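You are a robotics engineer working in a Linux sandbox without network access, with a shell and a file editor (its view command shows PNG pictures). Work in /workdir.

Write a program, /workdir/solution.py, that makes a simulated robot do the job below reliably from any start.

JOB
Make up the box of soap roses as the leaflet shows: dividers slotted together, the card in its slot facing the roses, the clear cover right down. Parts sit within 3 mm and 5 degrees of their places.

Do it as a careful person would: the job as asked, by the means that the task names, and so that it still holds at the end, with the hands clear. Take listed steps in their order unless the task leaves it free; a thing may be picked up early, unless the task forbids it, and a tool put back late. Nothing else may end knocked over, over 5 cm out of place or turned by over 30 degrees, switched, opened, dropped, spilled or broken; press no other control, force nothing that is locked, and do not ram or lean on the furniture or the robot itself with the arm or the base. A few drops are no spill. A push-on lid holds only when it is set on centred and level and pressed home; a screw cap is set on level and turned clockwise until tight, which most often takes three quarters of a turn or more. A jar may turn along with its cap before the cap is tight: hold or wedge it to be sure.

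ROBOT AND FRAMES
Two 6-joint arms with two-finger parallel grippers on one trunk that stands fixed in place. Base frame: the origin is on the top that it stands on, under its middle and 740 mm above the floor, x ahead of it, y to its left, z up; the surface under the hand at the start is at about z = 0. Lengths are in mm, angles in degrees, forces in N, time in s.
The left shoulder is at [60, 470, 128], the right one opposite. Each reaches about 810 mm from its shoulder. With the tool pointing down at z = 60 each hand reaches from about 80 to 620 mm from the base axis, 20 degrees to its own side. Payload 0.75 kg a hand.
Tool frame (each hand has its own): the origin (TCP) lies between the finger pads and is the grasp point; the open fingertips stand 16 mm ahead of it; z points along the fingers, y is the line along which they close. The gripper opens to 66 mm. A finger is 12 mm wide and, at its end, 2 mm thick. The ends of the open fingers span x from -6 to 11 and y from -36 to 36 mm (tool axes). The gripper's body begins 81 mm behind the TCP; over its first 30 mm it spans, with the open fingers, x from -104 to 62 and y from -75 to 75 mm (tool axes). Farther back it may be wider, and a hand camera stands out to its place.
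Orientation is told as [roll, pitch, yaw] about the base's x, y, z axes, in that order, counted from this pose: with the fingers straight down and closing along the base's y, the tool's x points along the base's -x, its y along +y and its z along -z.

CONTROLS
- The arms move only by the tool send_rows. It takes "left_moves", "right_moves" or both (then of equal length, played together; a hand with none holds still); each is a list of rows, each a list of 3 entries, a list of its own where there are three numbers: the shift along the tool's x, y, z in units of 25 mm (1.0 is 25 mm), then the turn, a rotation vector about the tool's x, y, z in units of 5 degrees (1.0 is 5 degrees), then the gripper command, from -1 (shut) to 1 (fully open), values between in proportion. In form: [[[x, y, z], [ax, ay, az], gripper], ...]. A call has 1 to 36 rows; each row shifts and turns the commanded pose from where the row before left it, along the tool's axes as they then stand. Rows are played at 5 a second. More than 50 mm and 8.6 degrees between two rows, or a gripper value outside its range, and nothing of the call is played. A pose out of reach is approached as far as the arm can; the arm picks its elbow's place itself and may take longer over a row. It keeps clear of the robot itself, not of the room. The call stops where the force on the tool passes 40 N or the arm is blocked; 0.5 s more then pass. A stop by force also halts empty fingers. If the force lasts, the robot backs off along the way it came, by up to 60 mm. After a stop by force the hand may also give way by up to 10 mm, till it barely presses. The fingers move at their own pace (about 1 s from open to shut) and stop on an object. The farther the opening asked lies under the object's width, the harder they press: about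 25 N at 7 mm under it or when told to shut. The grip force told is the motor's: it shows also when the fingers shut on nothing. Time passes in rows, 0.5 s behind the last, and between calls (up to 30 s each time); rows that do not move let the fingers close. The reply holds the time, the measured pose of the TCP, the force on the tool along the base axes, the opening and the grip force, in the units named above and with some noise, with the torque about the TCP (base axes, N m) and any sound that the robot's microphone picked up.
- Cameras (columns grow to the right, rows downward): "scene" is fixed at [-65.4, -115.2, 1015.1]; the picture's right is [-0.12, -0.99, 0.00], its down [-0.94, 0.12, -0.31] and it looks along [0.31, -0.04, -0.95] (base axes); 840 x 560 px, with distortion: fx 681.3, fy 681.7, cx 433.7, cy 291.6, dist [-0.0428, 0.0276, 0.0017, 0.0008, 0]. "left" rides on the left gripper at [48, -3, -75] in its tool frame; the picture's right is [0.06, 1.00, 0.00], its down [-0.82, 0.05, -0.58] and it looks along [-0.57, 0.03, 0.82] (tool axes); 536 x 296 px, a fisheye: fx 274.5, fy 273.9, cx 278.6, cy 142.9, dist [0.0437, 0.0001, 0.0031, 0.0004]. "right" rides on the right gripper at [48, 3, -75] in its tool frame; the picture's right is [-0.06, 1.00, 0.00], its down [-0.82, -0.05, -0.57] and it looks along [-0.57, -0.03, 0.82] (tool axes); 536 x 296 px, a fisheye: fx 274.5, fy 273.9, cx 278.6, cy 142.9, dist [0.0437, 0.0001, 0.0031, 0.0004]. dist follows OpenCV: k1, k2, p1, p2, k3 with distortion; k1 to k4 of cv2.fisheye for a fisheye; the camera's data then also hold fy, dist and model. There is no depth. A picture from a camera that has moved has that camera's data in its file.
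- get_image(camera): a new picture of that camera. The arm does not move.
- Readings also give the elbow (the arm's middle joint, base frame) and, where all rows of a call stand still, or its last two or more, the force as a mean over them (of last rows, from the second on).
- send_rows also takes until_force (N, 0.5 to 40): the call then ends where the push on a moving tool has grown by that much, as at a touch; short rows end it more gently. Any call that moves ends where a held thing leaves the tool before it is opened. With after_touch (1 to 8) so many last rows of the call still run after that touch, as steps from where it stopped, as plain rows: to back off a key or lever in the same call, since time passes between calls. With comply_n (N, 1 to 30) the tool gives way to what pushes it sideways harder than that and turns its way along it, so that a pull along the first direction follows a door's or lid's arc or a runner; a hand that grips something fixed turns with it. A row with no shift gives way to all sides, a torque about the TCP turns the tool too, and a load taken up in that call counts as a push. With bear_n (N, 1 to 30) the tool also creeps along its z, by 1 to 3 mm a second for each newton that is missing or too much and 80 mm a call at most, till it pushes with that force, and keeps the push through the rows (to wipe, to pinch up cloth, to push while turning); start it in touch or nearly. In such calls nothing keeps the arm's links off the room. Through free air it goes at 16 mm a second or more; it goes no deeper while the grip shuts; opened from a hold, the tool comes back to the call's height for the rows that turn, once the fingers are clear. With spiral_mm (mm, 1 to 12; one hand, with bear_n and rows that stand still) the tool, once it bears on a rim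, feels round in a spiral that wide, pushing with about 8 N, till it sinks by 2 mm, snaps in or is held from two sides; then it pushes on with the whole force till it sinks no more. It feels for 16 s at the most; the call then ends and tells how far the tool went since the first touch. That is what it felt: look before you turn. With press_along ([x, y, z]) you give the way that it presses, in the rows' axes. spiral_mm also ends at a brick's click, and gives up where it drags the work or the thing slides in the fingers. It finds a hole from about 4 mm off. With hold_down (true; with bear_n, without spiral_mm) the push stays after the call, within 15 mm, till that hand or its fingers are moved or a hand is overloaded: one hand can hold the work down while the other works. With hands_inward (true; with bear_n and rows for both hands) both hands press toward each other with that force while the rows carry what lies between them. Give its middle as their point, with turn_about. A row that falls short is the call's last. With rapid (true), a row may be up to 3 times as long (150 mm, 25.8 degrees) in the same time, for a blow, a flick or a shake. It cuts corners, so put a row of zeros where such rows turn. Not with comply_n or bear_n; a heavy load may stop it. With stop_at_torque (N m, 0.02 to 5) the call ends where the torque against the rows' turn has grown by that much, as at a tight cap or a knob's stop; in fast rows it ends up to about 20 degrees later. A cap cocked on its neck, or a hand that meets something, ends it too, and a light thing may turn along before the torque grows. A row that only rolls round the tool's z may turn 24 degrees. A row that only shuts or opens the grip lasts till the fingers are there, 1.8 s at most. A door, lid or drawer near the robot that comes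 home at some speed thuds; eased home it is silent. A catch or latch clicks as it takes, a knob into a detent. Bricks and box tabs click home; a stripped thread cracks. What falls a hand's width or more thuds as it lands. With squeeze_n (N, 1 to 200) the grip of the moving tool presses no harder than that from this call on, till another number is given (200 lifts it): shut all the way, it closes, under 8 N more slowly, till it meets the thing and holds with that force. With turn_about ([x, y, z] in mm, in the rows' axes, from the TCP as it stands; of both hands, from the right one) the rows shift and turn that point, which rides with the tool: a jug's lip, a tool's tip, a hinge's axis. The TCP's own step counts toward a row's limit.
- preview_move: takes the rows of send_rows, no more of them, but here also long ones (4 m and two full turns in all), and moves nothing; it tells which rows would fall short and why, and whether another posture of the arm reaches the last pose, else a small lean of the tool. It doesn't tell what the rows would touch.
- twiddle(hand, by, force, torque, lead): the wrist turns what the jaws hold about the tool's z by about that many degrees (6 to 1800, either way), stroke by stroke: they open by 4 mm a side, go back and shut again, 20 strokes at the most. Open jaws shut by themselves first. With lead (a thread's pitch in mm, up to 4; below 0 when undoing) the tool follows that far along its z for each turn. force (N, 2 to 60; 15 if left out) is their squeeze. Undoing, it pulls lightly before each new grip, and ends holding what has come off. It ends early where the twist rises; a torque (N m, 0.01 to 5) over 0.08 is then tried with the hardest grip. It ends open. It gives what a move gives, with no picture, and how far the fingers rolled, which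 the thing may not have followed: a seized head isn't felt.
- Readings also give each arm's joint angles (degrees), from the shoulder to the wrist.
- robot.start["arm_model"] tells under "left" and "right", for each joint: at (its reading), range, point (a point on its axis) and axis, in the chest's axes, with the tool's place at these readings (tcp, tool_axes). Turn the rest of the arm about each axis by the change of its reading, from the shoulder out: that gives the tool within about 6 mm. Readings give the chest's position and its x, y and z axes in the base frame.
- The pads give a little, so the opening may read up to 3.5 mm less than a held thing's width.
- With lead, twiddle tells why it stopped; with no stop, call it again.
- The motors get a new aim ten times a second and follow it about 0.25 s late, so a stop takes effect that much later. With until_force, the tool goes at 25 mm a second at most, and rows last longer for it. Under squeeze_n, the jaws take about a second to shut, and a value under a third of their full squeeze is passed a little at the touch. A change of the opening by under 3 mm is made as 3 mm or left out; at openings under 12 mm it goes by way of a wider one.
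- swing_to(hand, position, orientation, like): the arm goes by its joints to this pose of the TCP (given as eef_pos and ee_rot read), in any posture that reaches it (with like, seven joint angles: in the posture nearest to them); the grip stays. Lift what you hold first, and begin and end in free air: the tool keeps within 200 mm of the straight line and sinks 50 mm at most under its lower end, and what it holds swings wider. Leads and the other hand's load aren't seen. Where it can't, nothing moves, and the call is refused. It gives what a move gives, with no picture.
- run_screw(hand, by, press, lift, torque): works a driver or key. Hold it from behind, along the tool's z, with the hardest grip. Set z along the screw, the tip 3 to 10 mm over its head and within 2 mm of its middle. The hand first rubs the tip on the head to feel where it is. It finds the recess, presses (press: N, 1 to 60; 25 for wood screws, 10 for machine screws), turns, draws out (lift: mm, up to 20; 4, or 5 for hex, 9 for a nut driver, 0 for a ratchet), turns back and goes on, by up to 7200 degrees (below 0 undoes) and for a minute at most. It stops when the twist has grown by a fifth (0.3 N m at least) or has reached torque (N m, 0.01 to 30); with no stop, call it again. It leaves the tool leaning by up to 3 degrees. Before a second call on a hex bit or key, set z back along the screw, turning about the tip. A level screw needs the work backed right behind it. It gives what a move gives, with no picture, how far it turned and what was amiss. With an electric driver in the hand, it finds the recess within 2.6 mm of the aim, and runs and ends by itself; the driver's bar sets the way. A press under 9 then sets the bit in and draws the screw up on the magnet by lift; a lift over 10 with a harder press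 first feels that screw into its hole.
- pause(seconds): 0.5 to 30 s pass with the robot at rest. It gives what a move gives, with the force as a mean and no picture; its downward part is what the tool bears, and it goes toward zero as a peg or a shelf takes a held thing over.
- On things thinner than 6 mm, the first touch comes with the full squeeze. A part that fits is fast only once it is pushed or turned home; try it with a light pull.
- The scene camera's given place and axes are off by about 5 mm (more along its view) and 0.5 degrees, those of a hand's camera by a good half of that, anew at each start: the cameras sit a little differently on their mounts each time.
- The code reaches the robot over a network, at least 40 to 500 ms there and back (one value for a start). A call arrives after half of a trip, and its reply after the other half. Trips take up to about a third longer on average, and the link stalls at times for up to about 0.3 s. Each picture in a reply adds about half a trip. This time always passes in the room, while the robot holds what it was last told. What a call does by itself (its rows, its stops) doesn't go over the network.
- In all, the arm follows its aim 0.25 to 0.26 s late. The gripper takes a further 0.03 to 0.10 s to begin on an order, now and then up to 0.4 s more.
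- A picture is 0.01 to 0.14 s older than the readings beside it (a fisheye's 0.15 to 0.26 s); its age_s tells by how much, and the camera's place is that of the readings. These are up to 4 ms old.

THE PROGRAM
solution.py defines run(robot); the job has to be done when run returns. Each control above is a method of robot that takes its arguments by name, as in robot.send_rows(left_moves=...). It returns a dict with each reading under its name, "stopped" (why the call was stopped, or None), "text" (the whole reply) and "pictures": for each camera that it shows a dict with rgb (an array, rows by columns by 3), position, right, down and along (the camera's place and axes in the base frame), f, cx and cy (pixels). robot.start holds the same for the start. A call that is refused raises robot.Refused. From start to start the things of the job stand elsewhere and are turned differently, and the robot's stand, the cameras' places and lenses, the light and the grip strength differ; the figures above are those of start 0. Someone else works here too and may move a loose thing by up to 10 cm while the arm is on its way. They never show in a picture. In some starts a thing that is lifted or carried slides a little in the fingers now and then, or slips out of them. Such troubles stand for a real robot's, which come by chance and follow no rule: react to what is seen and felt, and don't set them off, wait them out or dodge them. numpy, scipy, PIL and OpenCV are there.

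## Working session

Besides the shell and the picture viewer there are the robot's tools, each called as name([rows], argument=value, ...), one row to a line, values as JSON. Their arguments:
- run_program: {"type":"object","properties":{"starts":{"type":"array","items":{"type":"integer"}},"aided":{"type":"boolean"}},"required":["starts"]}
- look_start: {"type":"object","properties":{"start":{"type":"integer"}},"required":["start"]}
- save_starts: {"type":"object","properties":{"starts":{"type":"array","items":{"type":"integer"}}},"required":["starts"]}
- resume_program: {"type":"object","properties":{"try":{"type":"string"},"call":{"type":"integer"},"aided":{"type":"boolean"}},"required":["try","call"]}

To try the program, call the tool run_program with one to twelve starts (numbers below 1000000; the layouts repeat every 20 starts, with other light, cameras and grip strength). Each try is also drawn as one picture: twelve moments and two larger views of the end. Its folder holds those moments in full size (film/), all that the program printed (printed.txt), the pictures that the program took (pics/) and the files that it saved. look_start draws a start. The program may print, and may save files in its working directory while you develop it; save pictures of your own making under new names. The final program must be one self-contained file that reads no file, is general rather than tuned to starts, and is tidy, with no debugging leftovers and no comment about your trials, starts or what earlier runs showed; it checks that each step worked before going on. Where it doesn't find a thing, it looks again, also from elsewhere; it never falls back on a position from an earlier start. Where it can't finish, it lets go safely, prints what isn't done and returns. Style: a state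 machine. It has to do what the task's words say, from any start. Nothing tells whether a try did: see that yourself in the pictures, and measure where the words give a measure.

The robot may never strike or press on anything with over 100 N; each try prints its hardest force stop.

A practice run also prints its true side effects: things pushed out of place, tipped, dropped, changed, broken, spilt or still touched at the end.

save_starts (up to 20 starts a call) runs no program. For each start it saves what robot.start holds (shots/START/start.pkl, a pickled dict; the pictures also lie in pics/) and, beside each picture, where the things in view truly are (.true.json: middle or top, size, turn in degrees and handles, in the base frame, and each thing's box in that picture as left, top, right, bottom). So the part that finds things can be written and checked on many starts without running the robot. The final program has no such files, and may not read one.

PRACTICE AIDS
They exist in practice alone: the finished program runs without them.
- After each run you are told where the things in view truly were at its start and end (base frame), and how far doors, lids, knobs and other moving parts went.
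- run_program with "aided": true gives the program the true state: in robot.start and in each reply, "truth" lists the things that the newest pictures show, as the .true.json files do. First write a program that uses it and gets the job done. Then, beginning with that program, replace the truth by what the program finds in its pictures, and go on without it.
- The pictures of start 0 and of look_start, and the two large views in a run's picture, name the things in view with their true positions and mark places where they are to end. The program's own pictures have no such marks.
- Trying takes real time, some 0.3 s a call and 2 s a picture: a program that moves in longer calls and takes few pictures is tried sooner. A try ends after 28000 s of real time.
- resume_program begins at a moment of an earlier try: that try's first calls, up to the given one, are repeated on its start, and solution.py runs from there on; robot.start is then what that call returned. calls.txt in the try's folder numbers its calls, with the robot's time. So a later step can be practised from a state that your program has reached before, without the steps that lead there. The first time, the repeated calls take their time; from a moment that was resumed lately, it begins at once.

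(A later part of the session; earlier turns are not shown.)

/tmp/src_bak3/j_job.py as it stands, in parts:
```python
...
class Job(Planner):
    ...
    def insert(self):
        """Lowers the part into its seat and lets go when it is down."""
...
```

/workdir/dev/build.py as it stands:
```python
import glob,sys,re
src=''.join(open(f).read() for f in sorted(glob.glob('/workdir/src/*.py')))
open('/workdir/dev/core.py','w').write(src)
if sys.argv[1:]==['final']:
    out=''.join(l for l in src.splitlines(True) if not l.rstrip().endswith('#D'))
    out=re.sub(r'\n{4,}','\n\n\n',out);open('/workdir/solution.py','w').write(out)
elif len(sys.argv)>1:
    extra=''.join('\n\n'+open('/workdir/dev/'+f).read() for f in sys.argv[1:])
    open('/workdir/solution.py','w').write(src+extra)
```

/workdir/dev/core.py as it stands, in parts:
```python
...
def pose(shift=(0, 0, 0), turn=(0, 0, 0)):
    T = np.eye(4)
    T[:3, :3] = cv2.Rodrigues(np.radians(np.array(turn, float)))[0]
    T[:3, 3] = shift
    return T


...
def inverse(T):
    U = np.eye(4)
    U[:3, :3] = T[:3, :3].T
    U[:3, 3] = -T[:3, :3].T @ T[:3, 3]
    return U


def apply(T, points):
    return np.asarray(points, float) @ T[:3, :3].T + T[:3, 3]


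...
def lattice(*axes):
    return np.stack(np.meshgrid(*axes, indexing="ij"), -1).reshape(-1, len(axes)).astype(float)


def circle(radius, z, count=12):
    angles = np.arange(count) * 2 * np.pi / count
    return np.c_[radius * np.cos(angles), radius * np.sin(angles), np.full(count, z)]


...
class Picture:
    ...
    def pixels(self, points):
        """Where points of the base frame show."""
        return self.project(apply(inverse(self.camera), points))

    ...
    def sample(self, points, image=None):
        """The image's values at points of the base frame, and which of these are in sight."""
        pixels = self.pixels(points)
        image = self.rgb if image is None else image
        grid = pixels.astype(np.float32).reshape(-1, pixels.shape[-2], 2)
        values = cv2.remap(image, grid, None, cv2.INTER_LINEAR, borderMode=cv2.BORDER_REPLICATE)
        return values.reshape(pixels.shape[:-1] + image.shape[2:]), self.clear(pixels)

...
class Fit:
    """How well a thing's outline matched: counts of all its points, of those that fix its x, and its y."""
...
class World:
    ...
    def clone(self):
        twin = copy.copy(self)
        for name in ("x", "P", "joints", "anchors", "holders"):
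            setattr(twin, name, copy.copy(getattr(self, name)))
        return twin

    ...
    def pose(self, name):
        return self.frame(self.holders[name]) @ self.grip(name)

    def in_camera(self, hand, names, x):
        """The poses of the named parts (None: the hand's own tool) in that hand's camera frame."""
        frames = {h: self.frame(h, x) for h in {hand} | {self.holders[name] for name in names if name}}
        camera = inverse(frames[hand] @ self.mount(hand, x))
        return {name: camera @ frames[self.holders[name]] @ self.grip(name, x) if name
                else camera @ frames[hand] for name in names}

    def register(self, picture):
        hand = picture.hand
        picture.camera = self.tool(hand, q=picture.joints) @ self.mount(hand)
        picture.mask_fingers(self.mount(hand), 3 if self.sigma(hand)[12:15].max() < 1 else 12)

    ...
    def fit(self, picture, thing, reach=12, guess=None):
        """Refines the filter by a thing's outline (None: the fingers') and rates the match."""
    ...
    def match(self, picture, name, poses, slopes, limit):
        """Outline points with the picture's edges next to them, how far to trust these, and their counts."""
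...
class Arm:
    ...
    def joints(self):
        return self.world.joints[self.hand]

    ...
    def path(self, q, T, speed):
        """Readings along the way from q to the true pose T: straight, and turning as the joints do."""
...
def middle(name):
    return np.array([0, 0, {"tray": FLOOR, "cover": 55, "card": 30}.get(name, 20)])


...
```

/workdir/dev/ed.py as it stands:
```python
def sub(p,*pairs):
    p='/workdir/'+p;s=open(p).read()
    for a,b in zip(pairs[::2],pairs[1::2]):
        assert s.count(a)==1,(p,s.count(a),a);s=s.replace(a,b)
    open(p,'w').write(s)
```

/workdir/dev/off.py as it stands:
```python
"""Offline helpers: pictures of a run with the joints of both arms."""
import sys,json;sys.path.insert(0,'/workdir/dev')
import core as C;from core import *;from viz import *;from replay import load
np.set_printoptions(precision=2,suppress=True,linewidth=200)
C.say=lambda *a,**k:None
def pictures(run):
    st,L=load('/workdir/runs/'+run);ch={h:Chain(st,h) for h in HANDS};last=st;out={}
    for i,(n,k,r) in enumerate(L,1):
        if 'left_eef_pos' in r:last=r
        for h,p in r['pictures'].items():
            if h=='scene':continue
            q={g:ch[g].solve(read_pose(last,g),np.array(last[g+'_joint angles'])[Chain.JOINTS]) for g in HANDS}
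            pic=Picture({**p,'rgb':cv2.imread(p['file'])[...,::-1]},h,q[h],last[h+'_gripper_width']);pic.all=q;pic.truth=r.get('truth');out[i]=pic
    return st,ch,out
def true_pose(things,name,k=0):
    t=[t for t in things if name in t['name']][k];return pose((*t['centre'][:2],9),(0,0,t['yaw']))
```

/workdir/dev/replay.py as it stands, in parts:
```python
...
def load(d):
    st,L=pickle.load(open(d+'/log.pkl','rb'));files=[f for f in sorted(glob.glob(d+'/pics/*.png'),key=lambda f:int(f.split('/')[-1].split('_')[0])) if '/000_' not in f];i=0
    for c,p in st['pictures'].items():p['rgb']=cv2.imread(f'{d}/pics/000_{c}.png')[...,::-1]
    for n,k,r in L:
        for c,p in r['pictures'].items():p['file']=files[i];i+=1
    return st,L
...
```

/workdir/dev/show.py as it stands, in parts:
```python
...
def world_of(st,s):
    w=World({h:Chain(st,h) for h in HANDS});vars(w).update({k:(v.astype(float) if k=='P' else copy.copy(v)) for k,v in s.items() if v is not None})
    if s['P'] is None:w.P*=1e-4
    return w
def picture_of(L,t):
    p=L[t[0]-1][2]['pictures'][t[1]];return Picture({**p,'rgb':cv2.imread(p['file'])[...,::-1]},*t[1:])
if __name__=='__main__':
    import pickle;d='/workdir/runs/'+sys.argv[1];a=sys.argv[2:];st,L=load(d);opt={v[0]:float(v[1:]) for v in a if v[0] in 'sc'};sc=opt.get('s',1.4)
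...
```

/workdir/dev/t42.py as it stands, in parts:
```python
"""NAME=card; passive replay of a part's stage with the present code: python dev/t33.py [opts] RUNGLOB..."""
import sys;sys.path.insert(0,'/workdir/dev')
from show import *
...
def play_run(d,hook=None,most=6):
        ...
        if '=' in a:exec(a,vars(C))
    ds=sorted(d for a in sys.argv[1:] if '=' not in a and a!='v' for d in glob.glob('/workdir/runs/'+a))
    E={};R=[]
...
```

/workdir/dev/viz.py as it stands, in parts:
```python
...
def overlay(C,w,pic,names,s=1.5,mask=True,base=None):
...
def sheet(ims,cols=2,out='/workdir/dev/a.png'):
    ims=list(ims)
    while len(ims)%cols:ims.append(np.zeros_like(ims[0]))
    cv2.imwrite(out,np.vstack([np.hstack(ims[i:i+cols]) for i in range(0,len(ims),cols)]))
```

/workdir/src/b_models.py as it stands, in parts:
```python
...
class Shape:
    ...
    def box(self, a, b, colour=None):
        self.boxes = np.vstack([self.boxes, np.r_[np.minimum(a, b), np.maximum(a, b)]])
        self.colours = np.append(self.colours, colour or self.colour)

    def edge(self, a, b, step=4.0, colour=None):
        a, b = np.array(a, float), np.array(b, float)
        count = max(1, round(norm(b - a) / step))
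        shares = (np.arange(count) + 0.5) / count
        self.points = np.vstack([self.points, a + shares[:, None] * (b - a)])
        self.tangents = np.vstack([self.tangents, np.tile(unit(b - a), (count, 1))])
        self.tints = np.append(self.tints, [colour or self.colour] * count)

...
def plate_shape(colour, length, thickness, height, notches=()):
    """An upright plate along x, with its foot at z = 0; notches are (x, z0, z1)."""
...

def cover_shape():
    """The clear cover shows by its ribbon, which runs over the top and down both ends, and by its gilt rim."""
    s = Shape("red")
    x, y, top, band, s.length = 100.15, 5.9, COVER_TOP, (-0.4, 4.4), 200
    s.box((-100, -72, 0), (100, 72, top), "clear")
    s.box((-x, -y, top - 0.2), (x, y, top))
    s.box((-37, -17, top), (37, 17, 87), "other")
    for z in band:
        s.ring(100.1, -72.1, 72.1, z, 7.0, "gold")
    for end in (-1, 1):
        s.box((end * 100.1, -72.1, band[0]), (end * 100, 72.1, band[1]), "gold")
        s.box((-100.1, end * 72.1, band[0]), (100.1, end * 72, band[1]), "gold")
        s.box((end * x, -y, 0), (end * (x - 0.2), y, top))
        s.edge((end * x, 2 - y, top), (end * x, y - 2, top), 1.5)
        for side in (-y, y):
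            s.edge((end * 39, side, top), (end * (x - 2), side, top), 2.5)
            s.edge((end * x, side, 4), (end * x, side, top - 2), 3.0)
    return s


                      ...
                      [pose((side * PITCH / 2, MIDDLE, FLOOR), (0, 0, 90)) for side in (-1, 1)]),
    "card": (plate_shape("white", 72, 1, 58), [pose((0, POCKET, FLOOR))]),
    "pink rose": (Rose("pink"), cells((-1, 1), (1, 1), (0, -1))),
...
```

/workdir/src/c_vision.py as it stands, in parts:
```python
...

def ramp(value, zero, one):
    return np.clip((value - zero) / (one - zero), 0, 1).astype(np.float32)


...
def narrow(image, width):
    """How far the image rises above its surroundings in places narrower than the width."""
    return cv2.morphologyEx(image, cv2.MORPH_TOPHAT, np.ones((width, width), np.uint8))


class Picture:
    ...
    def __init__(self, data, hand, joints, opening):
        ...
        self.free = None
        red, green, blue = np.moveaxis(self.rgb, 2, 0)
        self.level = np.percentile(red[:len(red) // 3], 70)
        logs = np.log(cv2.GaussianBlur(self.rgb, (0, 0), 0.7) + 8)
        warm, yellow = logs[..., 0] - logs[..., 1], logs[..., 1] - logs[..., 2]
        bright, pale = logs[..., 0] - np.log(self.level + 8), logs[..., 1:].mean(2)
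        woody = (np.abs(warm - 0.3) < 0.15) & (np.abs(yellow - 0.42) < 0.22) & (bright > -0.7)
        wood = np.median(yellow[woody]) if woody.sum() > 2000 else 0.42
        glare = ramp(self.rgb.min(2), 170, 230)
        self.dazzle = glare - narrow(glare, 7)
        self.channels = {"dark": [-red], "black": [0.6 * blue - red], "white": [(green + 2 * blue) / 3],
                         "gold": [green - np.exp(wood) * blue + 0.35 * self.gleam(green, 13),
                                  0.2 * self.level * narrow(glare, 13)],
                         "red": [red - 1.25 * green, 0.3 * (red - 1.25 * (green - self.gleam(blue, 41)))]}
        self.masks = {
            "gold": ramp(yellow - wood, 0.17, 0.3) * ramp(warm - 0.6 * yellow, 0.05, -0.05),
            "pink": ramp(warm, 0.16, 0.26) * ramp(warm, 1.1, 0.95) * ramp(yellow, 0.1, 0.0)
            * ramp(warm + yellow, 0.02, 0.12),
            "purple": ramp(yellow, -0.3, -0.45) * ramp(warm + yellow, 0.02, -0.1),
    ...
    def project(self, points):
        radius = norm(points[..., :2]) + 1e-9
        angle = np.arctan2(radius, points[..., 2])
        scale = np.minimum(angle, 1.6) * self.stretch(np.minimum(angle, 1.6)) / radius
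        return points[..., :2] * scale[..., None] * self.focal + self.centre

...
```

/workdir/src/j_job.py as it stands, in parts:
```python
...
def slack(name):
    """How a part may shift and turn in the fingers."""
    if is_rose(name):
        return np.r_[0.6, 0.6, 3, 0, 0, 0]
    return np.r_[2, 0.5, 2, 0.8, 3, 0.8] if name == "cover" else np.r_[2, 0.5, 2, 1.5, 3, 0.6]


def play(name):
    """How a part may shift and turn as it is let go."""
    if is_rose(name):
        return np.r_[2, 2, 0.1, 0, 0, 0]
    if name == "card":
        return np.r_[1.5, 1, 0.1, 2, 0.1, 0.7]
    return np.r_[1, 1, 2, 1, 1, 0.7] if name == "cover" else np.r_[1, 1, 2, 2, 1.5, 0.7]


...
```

```bash
cd /workdir; export OMP_NUM_THREADS=1 OPENBLAS_NUM_THREADS=1; R="019_* 020_* 021_start5* 021_start6[1249] 021_start7*"; set -f;  python dev/t42.py v $R 'slack=lambda n:np.r_[2,.2,2,.2,3,.4]' | cut -c1-140
```

```text
019_start18   -1.3 -0.3  0.9 -0.1  0.4 -0.1| -0.7 -0.2  1.2  0.4  0.4 -0.1| -1.2 -0.6  1.0 -0.7  0.4 -0.1|  0.1 -0.0  1.1 -0.2  0.6 -0.2
019_start19    0.2 -0.1 -0.9 -0.0  2.1 -0.3| -0.5  0.2 -1.5 -0.2 -0.7 -0.4|  0.2 -0.1 -0.9 -0.4 -0.7 -0.4|  0.7  0.2  0.4 -0.7  0.3 -0.3
019_start34    1.2  1.0  0.8 -0.2 -0.6 -0.3|  1.0  1.0  1.3 -0.0 -0.7 -0.4|  0.5  1.7  2.2 -0.0 -0.8 -0.4|  0.2  0.3  0.8 -0.0  0.5 -0.5
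020_start20    4.0  0.4 -0.3 -0.4  1.0 -0.3|  4.6  1.4 -1.4 -0.2  0.2 -0.4|  5.0  1.7 -0.4  0.1  0.8 -0.4|  4.1  1.3  0.6  0.2  0.3 -0.4
020_start23   -0.2  0.4 -0.7  0.4 -0.7  0.3| -0.5  0.9 -0.1 -0.1  1.1  0.4|  0.5 -0.2 -0.0 -0.5  0.5  0.4| -0.3  0.9 -0.1 -0.9  0.9  0.4
020_start25   -1.2 -0.9  0.6 -0.2  0.4 -0.2| -0.2  0.5  0.8  0.0 -0.9 -0.3| -0.8 -0.8  0.7 -0.2 -0.2 -0.3| -0.3 -0.6  1.3 -0.0 -0.0 -0.3
020_start27   -0.0  0.2  0.1  0.2 -0.1  0.4| -0.4 -0.1 -0.2 -0.0  0.8  0.4| -0.7 -0.2  0.4 -0.3  0.3  0.4| -1.0  0.5  0.7  0.9  0.2  0.4
020_start28    1.2 -1.7  1.4 -0.8  0.7 -0.0|  1.3 -1.7  1.4 -0.1  0.7 -0.1|  1.4 -1.9  1.0  0.2 -0.2 -0.1|  0.6 -1.9  0.8 -0.4 -0.4 -0.1
020_start30   -1.1  0.4  2.0 -0.2  0.5 -0.2| -1.4  0.5  1.4 -0.7 -0.2 -0.3| -1.0  1.2  1.9  0.1 -0.1 -0.3| -1.6  0.3  1.5  0.4 -0.6 -0.3
020_start32   -1.4  0.6  2.1 -0.1 -0.4 -0.2| -0.9 -0.2  1.6 -0.3 -0.3 -0.3| -2.0  1.3  2.3  0.1 -0.6 -0.3|  0.2  0.1  1.3  0.3 -0.2 -0.3
020_start33   -0.6 -0.5  0.7 -0.3  0.6 -0.2| -0.5 -0.5 -0.3 -0.3 -0.2 -0.3| -1.1 -0.6  0.7 -0.7 -0.2 -0.3| -1.7 -0.4  1.1 -0.1  0.1 -0.3
020_start36    0.5 -1.2  1.3  0.5  0.1  0.2|  0.1 -1.5  0.4  0.8  0.2  0.2|  0.8 -1.5  1.4  1.0  0.3  0.2|  1.3 -0.5  1.5  0.7 -0.6  0.2
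020_start37   -0.2  0.8 -1.6 -1.2  2.9 -0.9| -0.7  0.3 -2.8 -1.1 -1.0 -1.0| -0.3  0.3 -1.3 -2.0  1.8 -1.0| -0.5  0.5 -2.1 -1.3  4.6 -1.1
    020_start37 159 [(True, 356/376 76/86 280/290), (None, 65/124 29/39 36/85), (True, 87/130 27/39 60/91, 'x4')]
020_start41    1.2 -0.1  1.3 -0.8 -0.5 -0.3|  1.2  0.2  0.9 -0.4 -0.6 -0.4|  0.8  1.7  0.6 -0.2 -0.8 -0.4|  0.7  0.3  1.1 -0.2  0.6 -0.4
020_start54   -0.3  0.5  1.1 -0.0 -1.1 -0.2|  0.1  0.7  1.1  0.1 -0.8 -0.2|  0.2  1.7  1.2  0.9 -0.3 -0.2| -0.9  0.8  1.0  0.9  0.3 -0.2
021_start54    0.5  0.1  1.6  0.3  0.5 -0.3|  0.6  0.5  2.1  0.1 -0.5 -0.3|  1.4  1.8  2.5  0.2 -1.1 -0.3|  0.4  0.3  2.3  0.3 -1.0 -0.3
021_start61   -0.0  0.7  1.6 -0.1 -0.5 -0.3| -0.1  0.9  0.9  0.2 -0.1 -0.3|  0.4  1.7  1.3 -0.2  0.4 -0.3|  0.2 -0.2  1.0 -0.1  0.0 -0.3
021_start62    0.2  0.3  0.1  0.0 -0.3  0.3| -0.4  0.8 -0.5 -0.0 -0.6  0.4|  0.3  0.3  0.1  0.1  0.5  0.4|  0.2  0.8 -0.3  0.1 -0.2  0.4
021_start64    0.3 -0.5  1.1 -0.2  0.2 -0.2|  0.2 -0.6  0.2 -0.9  0.2 -0.3| -0.3  0.1 -0.8 -1.3 -0.3 -0.3| -0.3  0.8  1.1  0.3  0.7 -0.3
021_start69   -0.0 -0.2  0.4 -0.2  0.7 -0.1| -0.3  0.6 -0.5  0.2  0.9 -0.2| -0.0  0.1 -0.2 -0.5  0.7 -0.3| -0.6 -0.4 -0.8  0.1  0.7 -0.4
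021_start71    1.1 -0.4  0.3  0.4  0.5 -0.3|  0.9  0.3  1.2  0.1 -0.9 -0.4|  0.8  0.9  0.9  0.2 -0.8 -0.4|  1.3  0.3 -0.2  0.5 -0.5 -0.4
021_start74   -1.3 -0.0  2.1  0.4 -0.3 -0.2| -1.0  0.7  1.6  0.3 -0.8 -0.3| -1.4  2.6  2.3  0.7  0.1 -0.4|  0.6  0.5  0.9 -0.3 -0.9 -0.4
021_start75   -1.1 -0.5  0.9 -0.2  0.5  0.2|  0.1 -0.2  0.8  0.0 -0.0  0.2| -0.4 -0.7  0.4  0.0  0.2  0.2|  0.6 -1.8  0.7 -0.9 -0.7  0.2
021_start76    1.5 -1.2  1.0 -1.1  0.6 -0.2|  1.3 -0.7  1.6 -1.0  0.6 -0.2| -0.1 -1.1  1.7  0.1  1.0 -0.2|  1.1 -0.7  1.2 -0.2  0.3 -0.2
021_start78    3.0 -0.3 -0.1  0.0  0.2 -0.2|  2.9 -0.6 -0.8  0.6 -0.2 -0.2|  3.4  0.4 -0.6  0.3 -0.2 -0.3|  3.4  0.5 -0.4  0.9 -0.1 -0.3
021_start79   -2.2  0.7  2.6 -0.0  2.6 -0.2| -2.6  1.3  2.7 -0.1 -3.9 -0.4| -1.7  0.9  2.1 -0.1 -0.9 -0.4| -0.0 -0.0  2.1 -0.2 -0.4 -0.4
carry 29 rms [1.44 0.64 1.2  0.44 0.96 0.3 ] max [3.99 1.67 2.56 1.19 2.87 0.94]
line_up 28 rms [1.48 0.76 1.29 0.46 0.96 0.36] max [4.6  1.74 2.77 1.07 3.94 0.99]
slide_in 51 rms [1.29 1.02 1.27 0.57 0.9  0.38] max [5.04 2.56 2.51 1.96 4.63 1.07]
0 ratio [0.8  0.86 0.92 0.76 0.88 0.97 0.8  0.85 0.95] exp [171.   179.9  354.62]
1 ratio [0.51 0.62 0.93 0.52 0.68 1.05 0.57 0.72 1.02] exp [ 37.  49. 118.]
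```

```bash
cd /workdir; cat > dev/t43.py <<'E'
"""overlays of the passive replay: python dev/t43.py [opts] RUN:step..."""
import sys;sys.path.insert(0,'/workdir/dev')
from t42 import *
for a in sys.argv[1:]:
    if '=' in a:exec(a,vars(C))
ims=[]
for a in sys.argv[1:]:
    if '=' in a:continue
    run,k=a.split(':');n=[0]
    def hook(d,state,c,w,ps):
        n[0]+=1
        if n[0]==int(k):
            p=ps[0];w=w.clone();w.register(p);s=5;uv=p.pixels(apply(w.pose(N),middle(N)))*s
            raw=cv2.resize(np.ascontiguousarray(p.rgb[...,::-1]).astype(np.uint8),None,fx=s,fy=s,interpolation=cv2.INTER_CUBIC)
            im=overlay(C,w,p,[N],s,mask=False);im=cv2.getRectSubPix(im,(450,400),tuple(uv));cv2.putText(im,f'{run} {c}',(5,20),0,.7,(0,255,255),2);ims.append(im)
    play_run('/workdir/runs/'+run,hook,int(k))
sheet(ims,4)
E
export OMP_NUM_THREADS=1; python dev/t43.py 'slack=lambda n:np.r_[2,.2,2,.2,3,.4]' 020_start20:2 020_start37:2 021_start78:2 021_start79:2 020_start28:2 021_start74:3 021_start76:2 020_start30:2
```

```text
(no output)
```

View /workdir/dev/a.png

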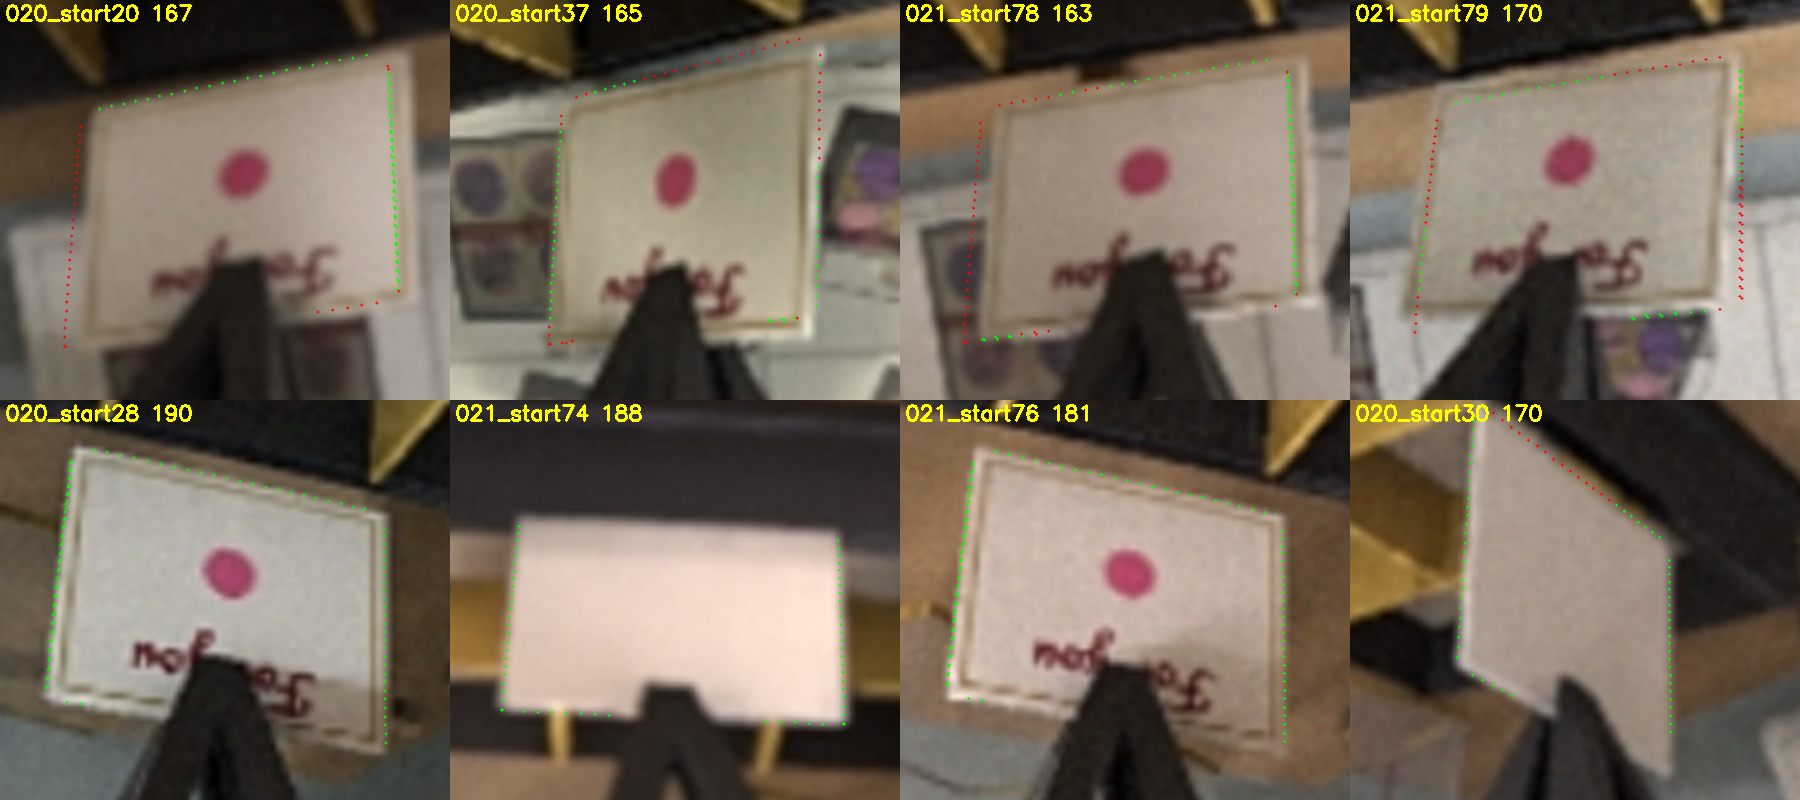

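```bash
cd /workdir; cat > /tmp/r.py <<'E'
import sys,pickle,glob;sys.path.insert(0,'/workdir/dev')
from show import *
ims=[];M=[]
for d in sorted(glob.glob('runs/02[01]_*')):
    st,L=load(d);S=[s for s in pickle.load(open(d+'/snaps.pkl','rb')) if s[0]=='post' and s[4]=='card' and s[2]['holders']['card'] is None]
    s=S[0];w=world_of(st,s[2]);p=picture_of(L,s[3][0]);w.register(p);T=w.pose('card');eye=apply(inverse(T),p.camera[:3,3])
    if eye[1]>-60:continue
    g=lattice(np.arange(66,-8,-.2),[-.5],np.arange(-44,44,.2))[:,::-1].reshape(370,-1,3)
    im,_=p.sample(apply(T,g));ims.append(im[...,::-1].astype('u1'))
    ch=im[...,0]-1.25*im[...,1];m=(np.abs(g[...,0])<12)&(np.abs(g[...,2]-23)<12);lo,hi=np.percentile(ch[m],[20,97]);k=m&(ch>(lo+hi)/2)
    M.append((*g[k].mean(0)[[0,2]],np.sqrt(k.sum()*.04/np.pi),(hi-lo)/p.level))
M=np.array(M);print(M,np.median(M,0));sheet([np.mean(ims,0).astype('u1')]+ims[:7],4)
E
export OMP_NUM_THREADS=1; python /tmp/r.py
```

```text
[[ 0.06 23.07  5.35  1.03]
 [-1.71 21.02  5.73  0.49]
 [-0.01 23.12  5.45  0.61]
 [ 0.04 23.54  5.52  0.46]
 [ 0.29 22.97  5.65  0.82]
 [ 0.04 23.04  5.53  1.12]
 [-0.01 22.88  5.43  0.97]
 [ 0.07 23.16  5.37  0.61]
 [ 0.   22.87  5.45  0.85]
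 [ 6.39 20.49  4.85  0.94]
 [ 0.05 22.64  5.44  0.64]
 [ 0.09 21.71  5.81  0.69]
 [ 0.06 22.14  5.75  0.7 ]
 [ 0.05 23.15  5.47  1.01]
 [-1.63 21.08  5.85  0.52]
 [ 0.12 23.    5.35  0.91]
 [-0.01 23.06  5.4   0.96]
 [-0.08 23.2   5.32  0.93]
 [ 0.16 22.41  5.59  0.68]
 [ 0.14 21.29  5.81  0.56]
 [ 3.43 19.07  8.11  0.74]
 [ 0.03 23.02  5.5   0.88]
 [-0.12 25.94  5.47  0.28]
 [ 0.   22.35  5.38  0.51]] [ 0.05 22.92  5.47  0.72]
```

View /workdir/dev/a.png

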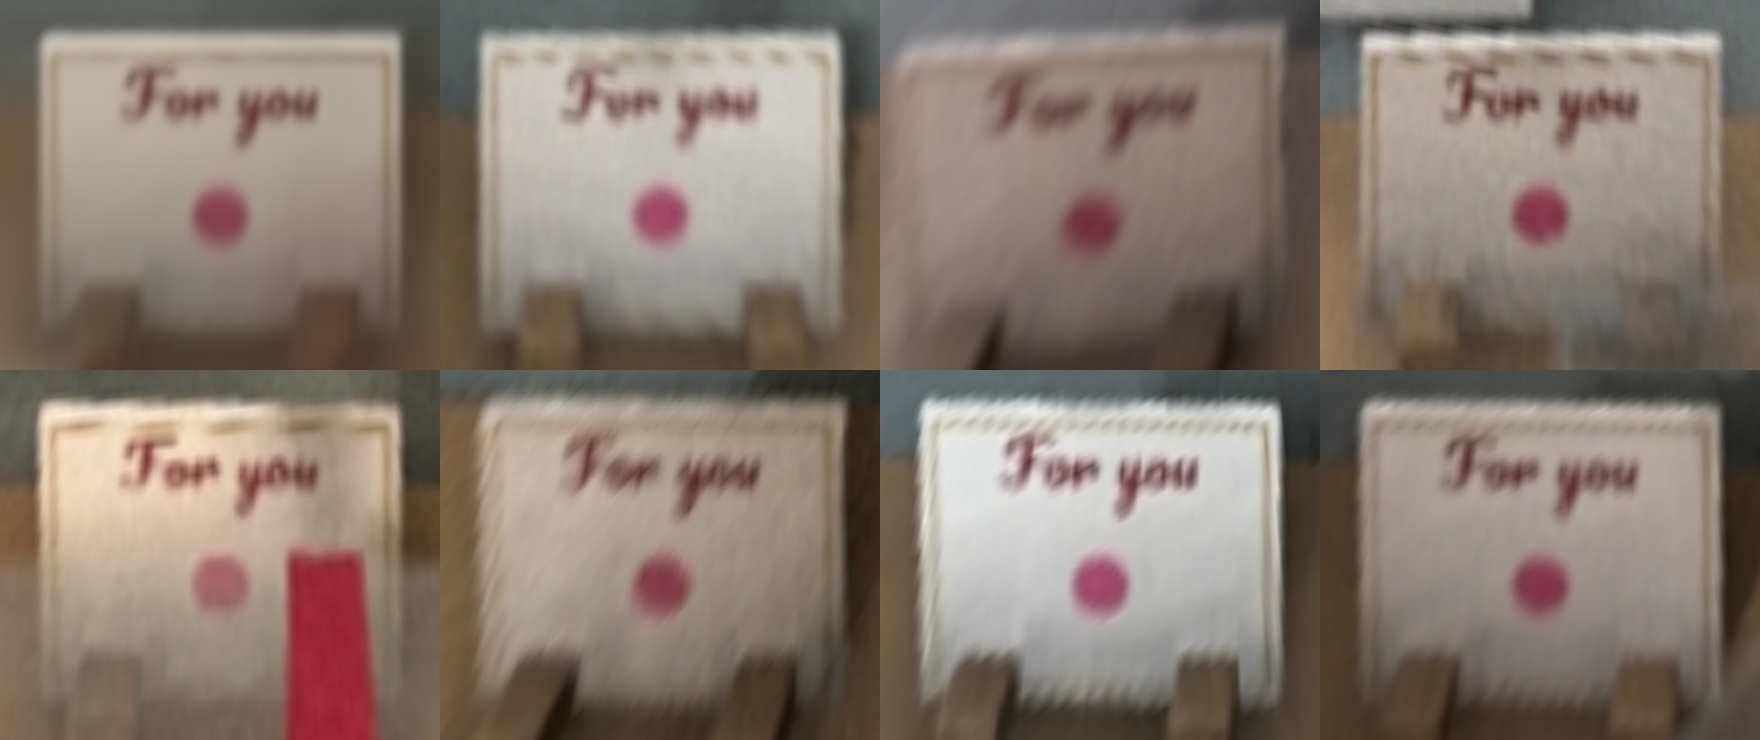

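```bash
cd /workdir; python - <<'E'
import sys;sys.path.insert(0,'dev')
from ed import sub
sub('src/b_models.py','''def cover_shape():''','''def card_shape():
    """The card's outline is lost against the leaflet, but the red dot on its face is not."""
    s = plate_shape("white", 72, 1, 58)
    dot, outward = np.array([0, -0.55, 23]), circle(1, 0, 48)[:, [0, 2, 1]]
    for corner in 5.7 * outward[1:12]:
        s.box(dot - corner, dot + corner + (0, 0.05, 0), "red")
    for a, b in zip(outward, np.roll(outward, 1, 0)):
        s.edge(dot + 5.5 * a, dot + 5.5 * b, colour="red")
    return s


def cover_shape():''','(plate_shape("white", 72, 1, 58), [pose','(card_shape(), [pose')
sub('src/j_job.py','''    return np.r_[2, 0.5, 2, 0.8, 3, 0.8] if name == "cover" else''','''    if name == "card":
        return np.r_[2, 0.2, 2, 0.2, 3, 0.4]
    return np.r_[2, 0.5, 2, 0.8, 3, 0.8] if name == "cover" else''')
sub('src/c_vision.py','"white": [(green + 2 * blue) / 3],','"white": [WHITE((green + 2 * blue) / 3)],','def ramp(','WHITE = lambda im: im\n\n\ndef ramp(')
E
export OMP_NUM_THREADS=1 OPENBLAS_NUM_THREADS=1; python dev/build.py; R="019_* 020_* 021_start5* 021_start6[1249] 021_start7*"; set -f;  python dev/t42.py $R;  python dev/t42.py $R 'WHITE=lambda im:im+narrow(-im,3)';  python dev/t42.py v $R 'WHITE=lambda im:im+narrow(-im,5)' | cut -c1-140
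```

```text
carry 29 rms [0.83 0.6  1.12 0.44 0.97 0.24] max [1.45 1.63 2.14 1.11 3.55 0.35]
line_up 28 rms [0.71 0.71 1.   0.48 0.79 0.31] max [1.41 1.7  2.11 1.05 2.17 0.44]
slide_in 51 rms [0.86 0.97 1.14 0.54 0.56 0.32] max [2.04 2.56 2.51 1.79 1.29 0.49]
0 ratio [0.8  0.86 0.92 0.76 0.88 0.97 0.8  0.85 0.95] exp [171.   179.9  354.62]
1 ratio [0.5  0.64 0.93 0.44 0.69 1.05 0.6  0.69 1.04] exp [ 37.   52.  119.5]
carry 29 rms [0.85 0.6  1.1  0.44 0.51 0.22] max [1.44 1.66 2.14 1.13 1.06 0.34]
line_up 28 rms [0.73 0.69 0.98 0.47 0.63 0.28] max [1.55 1.73 2.07 1.09 1.3  0.43]
slide_in 51 rms [0.85 0.94 1.11 0.54 0.55 0.29] max [1.98 2.53 2.42 1.56 1.17 0.47]
0 ratio [0.8  0.85 0.92 0.76 0.88 0.97 0.8  0.85 0.95] exp [171.   179.9  354.62]
1 ratio [0.56 0.65 0.94 0.53 0.69 1.05 0.58 0.74 1.04] exp [ 37.    52.35 120.5 ]
019_start18   -1.2 -0.2  0.7  0.0  0.3 -0.1| -0.6 -0.1  1.2  0.6  0.5 -0.1| -1.1 -0.4  0.7 -0.4  0.3 -0.1|  0.2  0.1  0.9  0.1  0.4 -0.1
019_start19    1.2 -0.3  0.1 -0.1 -0.5 -0.2|  0.7  0.0 -0.2 -0.3  1.4 -0.2|  0.5 -0.3  0.3 -0.6  0.3 -0.2|  0.9  0.1  0.2 -0.7  0.3 -0.2
019_start34    1.1  1.0  0.4 -0.1 -0.6 -0.3|  1.0  1.0  1.2  0.0 -0.7 -0.4|  0.5  1.7  2.2  0.0 -0.8 -0.4|  0.0  0.3  0.8  0.0  0.9 -0.5
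020_start20   -0.3  0.1  0.7 -0.8  0.6  0.1|  0.2  0.9 -0.0 -0.5 -1.0  0.2|  0.3  0.1  0.1 -0.4  0.5  0.2| -0.5  0.4  0.7 -0.4 -0.4  0.3
020_start23    0.1  0.4 -0.3  0.3 -0.4  0.3| -0.2  0.9  0.1 -0.1  1.0  0.3|  0.7 -0.5 -0.3 -0.6  0.2  0.3| -0.0  0.7  0.2 -0.9  0.6  0.3
020_start25   -1.1 -1.0  0.4 -0.1  0.2 -0.1| -0.1  0.4  0.4  0.1 -0.7 -0.2| -0.7 -1.2  0.6 -0.2  0.2 -0.2| -0.2 -0.7  1.1  0.0 -0.1 -0.1
020_start27    0.2  0.2  0.4  0.3 -0.0  0.3| -0.2 -0.0  0.0 -0.0  0.7  0.3| -0.5 -0.3  0.6 -0.4 -0.2  0.3| -1.0  0.4  0.8  0.8  0.1  0.3
020_start28    1.1 -1.7  1.5 -0.8  0.6  0.0|  1.1 -1.7  1.6 -0.2  0.5  0.0|  1.3 -1.6  1.0  0.1 -0.1  0.0|  0.5 -1.9  0.8 -0.4 -0.3  0.0
020_start30   -1.1  0.4  2.0 -0.3  0.4 -0.1| -1.2  0.5  0.8 -0.8  0.1 -0.2| -0.9  1.2  1.7  0.0  0.3 -0.2| -1.5  0.3  1.4  0.3 -0.4 -0.2
020_start32   -1.4  0.6  2.2 -0.1 -0.3 -0.1| -0.7 -0.3  1.5 -0.4 -0.2 -0.2| -1.9  1.3  2.2  0.1 -0.5 -0.2|  0.3  0.1  1.1  0.2 -0.2 -0.3
020_start33    0.1 -0.4  1.6 -0.2  0.6 -0.2|  0.0 -0.4  0.7 -0.1 -0.4 -0.3| -0.9 -0.6  0.7 -0.5 -0.3 -0.2| -1.5 -0.4  0.8  0.0 -0.2 -0.2
020_start36    0.3 -1.1  1.3  0.5  0.2  0.1| -0.0 -1.4  0.5  0.7  0.2  0.2|  0.6 -1.3  1.3  0.9  0.4  0.2|  1.2 -0.4  1.5  0.7 -0.6  0.2
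020_start37    0.2  0.8  0.7 -0.7  0.5  0.2| -0.5  0.4 -0.3 -0.6  0.4  0.3| -0.2  0.4  1.1 -1.4 -0.0  0.4| -0.8  0.6  0.3 -0.3  0.8  0.4
020_start41    1.2 -0.1  1.3 -0.8 -0.5 -0.3|  1.3  0.1  0.8 -0.4 -0.5 -0.4|  0.9  1.7  0.5 -0.2 -0.8 -0.4|  0.7  0.3  1.0 -0.3  0.4 -0.4
020_start54   -0.3  0.5  1.1 -0.0 -1.0 -0.2|  0.2  0.7  1.1  0.1 -0.8 -0.3|  0.2  1.7  1.6  0.9 -0.3 -0.3| -0.9  0.7  1.1  1.1  0.7 -0.3
021_start54    0.5  0.0  1.5  0.3  0.3 -0.2|  0.7  0.4  2.1 -0.0 -0.5 -0.2|  1.4  1.7  2.4  0.0 -1.0 -0.2|  0.5  0.2  2.2  0.1 -1.0 -0.3
021_start61   -0.0  0.7  1.5 -0.1 -0.5 -0.2| -0.1  0.8  0.9  0.2 -0.1 -0.2|  0.4  1.6  1.2 -0.1  0.4 -0.2|  0.2 -0.2  0.8 -0.1  0.1 -0.3
021_start62    0.2  0.4  0.1 -0.1 -0.4  0.1| -0.2  0.9 -0.3 -0.2 -0.5  0.1|  0.6  0.4  0.5 -0.0  0.2  0.1|  0.4  0.8 -0.2 -0.0 -0.5  0.1
021_start64    0.4 -0.5  1.2 -0.1  0.2 -0.2|  0.4 -0.6  0.8 -0.8  0.1 -0.3| -0.2  0.3  0.4 -1.2  0.1 -0.3| -0.3  0.8  0.9  0.4  0.5 -0.2
021_start69    0.2 -0.2 -0.0  0.0  0.8 -0.1|  0.0  0.7 -0.2  0.5  0.9 -0.2|  0.2  0.2  0.6 -0.3  0.5 -0.2| -0.4 -0.3  0.0  0.3  0.5 -0.2
021_start71    1.1 -0.5  0.3  0.4  0.5 -0.2|  1.0  0.2  1.1  0.1 -0.8 -0.3|  0.8  0.8  0.8  0.2 -0.8 -0.3|  1.4  0.3 -0.3  0.4 -0.4 -0.3
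021_start74   -1.4 -0.0  2.1  0.4 -0.3 -0.2| -1.0  0.7  1.5  0.4 -0.7 -0.4| -1.4  2.5  2.3  0.8  0.1 -0.4|  0.6  0.4  0.9 -0.1 -0.8 -0.4
021_start75   -0.8 -0.4  1.1 -0.3  0.1  0.1|  0.2 -0.1  1.0 -0.0  0.1  0.1| -0.4 -0.4  0.5 -0.0  0.3  0.1|  0.7 -1.7  0.7 -1.0 -0.6  0.1
021_start76    1.4 -1.1  1.0 -1.1  0.6 -0.1|  1.2 -0.6  1.7 -1.1  0.5 -0.2| -0.2 -0.7  1.2 -0.0  1.0 -0.2|  0.9 -0.6  1.3 -0.3  0.3 -0.2
021_start78   -1.4 -0.4  0.5 -0.1  0.3 -0.2| -1.5 -0.7 -0.4  0.4 -0.1 -0.2| -0.4  0.1  0.4  0.2  0.3 -0.2| -0.7  0.3  0.2  0.7 -0.2 -0.2
021_start79    0.1  0.4  0.4 -0.4  1.4 -0.2| -0.6  0.8  0.3 -0.7  1.6 -0.3| -1.2 -0.0  0.5 -0.8 -0.4 -0.3| -0.4 -0.4  0.7 -0.6  0.3 -0.3
carry 29 rms [0.86 0.61 1.09 0.43 0.53 0.19] max [1.41 1.67 2.18 1.12 1.37 0.31]
line_up 28 rms [0.72 0.69 0.95 0.47 0.67 0.25] max [1.53 1.74 2.1  1.07 1.61 0.4 ]
slide_in 51 rms [0.83 0.92 1.09 0.52 0.55 0.26] max [1.9  2.48 2.43 1.37 1.18 0.45]
0 ratio [0.8  0.85 0.92 0.76 0.88 0.97 0.8  0.85 0.95] exp [171.5  179.9  354.88]
1 ratio [0.52 0.64 0.94 0.41 0.7  1.05 0.56 0.74 1.04] exp [ 37.    52.35 121.5 ]
```

```bash
cd /workdir; python - <<'E'
import sys;sys.path.insert(0,'dev')
from ed import sub
sub('src/c_vision.py','"white": [WHITE((green + 2 * blue) / 3)],','"white": [cool + narrow(-cool, 3)],','WHITE = lambda im: im\n\n\ndef ramp(','def ramp(',
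'        glare = ramp(self.rgb.min(2), 170, 230)\n','        glare, cool = ramp(self.rgb.min(2), 170, 230), (green + 2 * blue) / 3\n')
E
python dev/build.py; cat > dev/t44.py <<'E'
"""per-picture match of the adopted fits: python dev/t44.py NAME RUNGLOB"""
import sys,pickle,glob,os;sys.path.insert(0,'/workdir/dev')
from show import *
def one(d):
    st,L=load(d);S={(s[1],s[3][0][0]):s for s in pickle.load(open(d+'/snaps.pkl','rb')) if s[0]=='post' and s[4]==sys.argv[1]};out=[]
    for (c,k),s in S.items():
        w=world_of(st,s[2]);w.P*=0;p=picture_of(L,s[3][0]);f=w.fit(p,s[4],2.5) if 0 else None
        w.joints[p.hand]=p.joints;w.register(p);poses=w.in_camera(p.hand,[None]+list(w.anchors),w.x);f=Fit()
        for n in [s[4]]+sorted(w.fixtures if s[4]=='tray' else ()):
            P,N,tg,sc,sl,cnt,ex=w.match(p,n,poses,np.zeros((6,len(w.x))),2.5);m=np.abs(((tg-p.project(apply(poses[n],P)))*N).sum(1))<sl
            sh=1 if n==s[4] else .5;f+=Fit(ex*sh,cnt[m].sum(0)*sh)
        out.append((os.path.basename(d),c,k,p.hand[0],f.there,repr(f)))
    return out
if __name__=='__main__':
    from multiprocessing import Pool
    R=sum(Pool(2).map(one,sorted(d for a in sys.argv[2:] for d in glob.glob('runs/'+a)),1),[]);print(len(R))
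    for r in R:
        if r[4] is not True:print(*r)
E
export OMP_NUM_THREADS=1 OPENBLAS_NUM_THREADS=1; python dev/t44.py tray '021_*' | awk '{print}' | cut -c1-90 | grep -v start66 | head -60; grep -H '!!' runs/0{18,19,20,21}_*/debug.txt | grep -v start66 | sed 's/runs.//;s/.debug.txt//' | cut -c1-110
```

```text
999
021_start54 573 573 r None 17/32 0/4 17/28
021_start54 583 583 r None 13/20 0/1 13/19
021_start61 542 542 r None 12/30 2/4 9/25
021_start75 490 490 r None 12/29 4/6 8/23
021_start75 519 519 r None 22/39 1/10 21/29
021_start76 13 13 r None 0/0 0/0 0/0
021_start76 444 442 r None 190/297 20/75 170/221
021_start76 488 488 r None 12/22 1/5 11/17
021_start79 481 481 r None 14/25 0/5 14/21
018_start1:[194] !! the pink rose 1 is not where it should be
018_start1:[468] !! the cover is not where it should be
018_start11:[247] !! the pink rose 3 is not where it should be
018_start12:[136] !! the short divider 1 has caught on an edge
018_start13:[288] !! the purple rose 3 is not where it should be
018_start14:[37] !! not found: card
018_start14:[68] !! not found: card
018_start14:[97] !! not found: card
018_start14:[124] !! not found: card
018_start14:[158] !! the long divider is not where it should be
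018_start14:[162] !! the long divider is not where it should be
018_start14:[178] !! the long divider has caught on an edge
018_start14:[588] !! the cover is not where it should be
018_start14:[591] !! the cover is not where it should be
018_start14:[619] !! the cover is not where it should be
018_start14:[629] !! the cover is not where it should be
018_start14:[637] !! the cover is not where it should be
018_start14:[647] !! the tray is not where it should be
018_start14:[675] !! the tray is not where it should be
018_start17:[39] !! not found: card
018_start6:[324] !! the purple rose 3 is not where it should be
018_start7:[37] !! not found: card
018_start7:[64] !! not found: card
019_start19:[151] !! the short divider 2 is not where it should be
019_start34:[355] !! the pink rose 1 is not where it should be
020_start20:[365] !! the purple rose 3 is not where it should be
020_start23:[275] !! the pink rose 2 is not where it should be
020_start28:[96] !! the short divider 1 has caught on an edge
020_start30:[327] !! the purple rose 3 is not where it should be
020_start32:[52] !! the long divider has caught on an edge
020_start33:[111] !! the short divider 2 is not where it should be
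020_start36:[128] !! the short divider 1 has caught on an edge
020_start36:[400] !! the tray is not where it should be
020_start36:[428] !! the cover is not where it should be
020_start36:[445] !! the cover is not where it should be
020_start36:[460] !! the cover is not where it should be
020_start41:[480] !! the cover is not where it should be
020_start54:[457] !! the right hand is held up on its way down
020_start54:[471] !! the right hand is held up on its way down
020_start54:[485] !! the right hand is held up on its way down
020_start54:[505] !! the cover has caught on an edge
020_start54:[519] !! the cover has caught on an edge
020_start54:[540] !! the cover has caught on an edge
020_start54:[556] !! the cover has caught on an edge
021_start54:[197] !! the right hand is held up on its way down
021_start54:[210] !! the right hand is held up on its way down
021_start54:[226] !! the right hand is held up on its way down
021_start54:[239] !! the right hand is held up on its way down
021_start54:[550] !! the right arm stopped on its way: stopped in row 6 (right hand): the held thing left the 
021_start69:[174] !! the right hand is held up on its way down
021_start74:[117] !! the short divider 1 is not where it should be
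021_start75:[450] !! the cover is not where it should be
021_start75:[470] !! the cover is not where it should be
021_start75:[490] !! the cover is not where it should be
021_start76:[206] !! the pink rose 2 is not where it should be
021_start76:[444] !! the tray is not where it should be
021_start78:[172] !! the right hand is held up on its way down
021_start78:[187] !! the card has caught on an edge
021_start78:[281] !! the pink rose 1 is not where it should be
021_start78:[545] !! the cover has caught on an edge
021_start79:[397] !! the purple rose 1 is not where it should be
```

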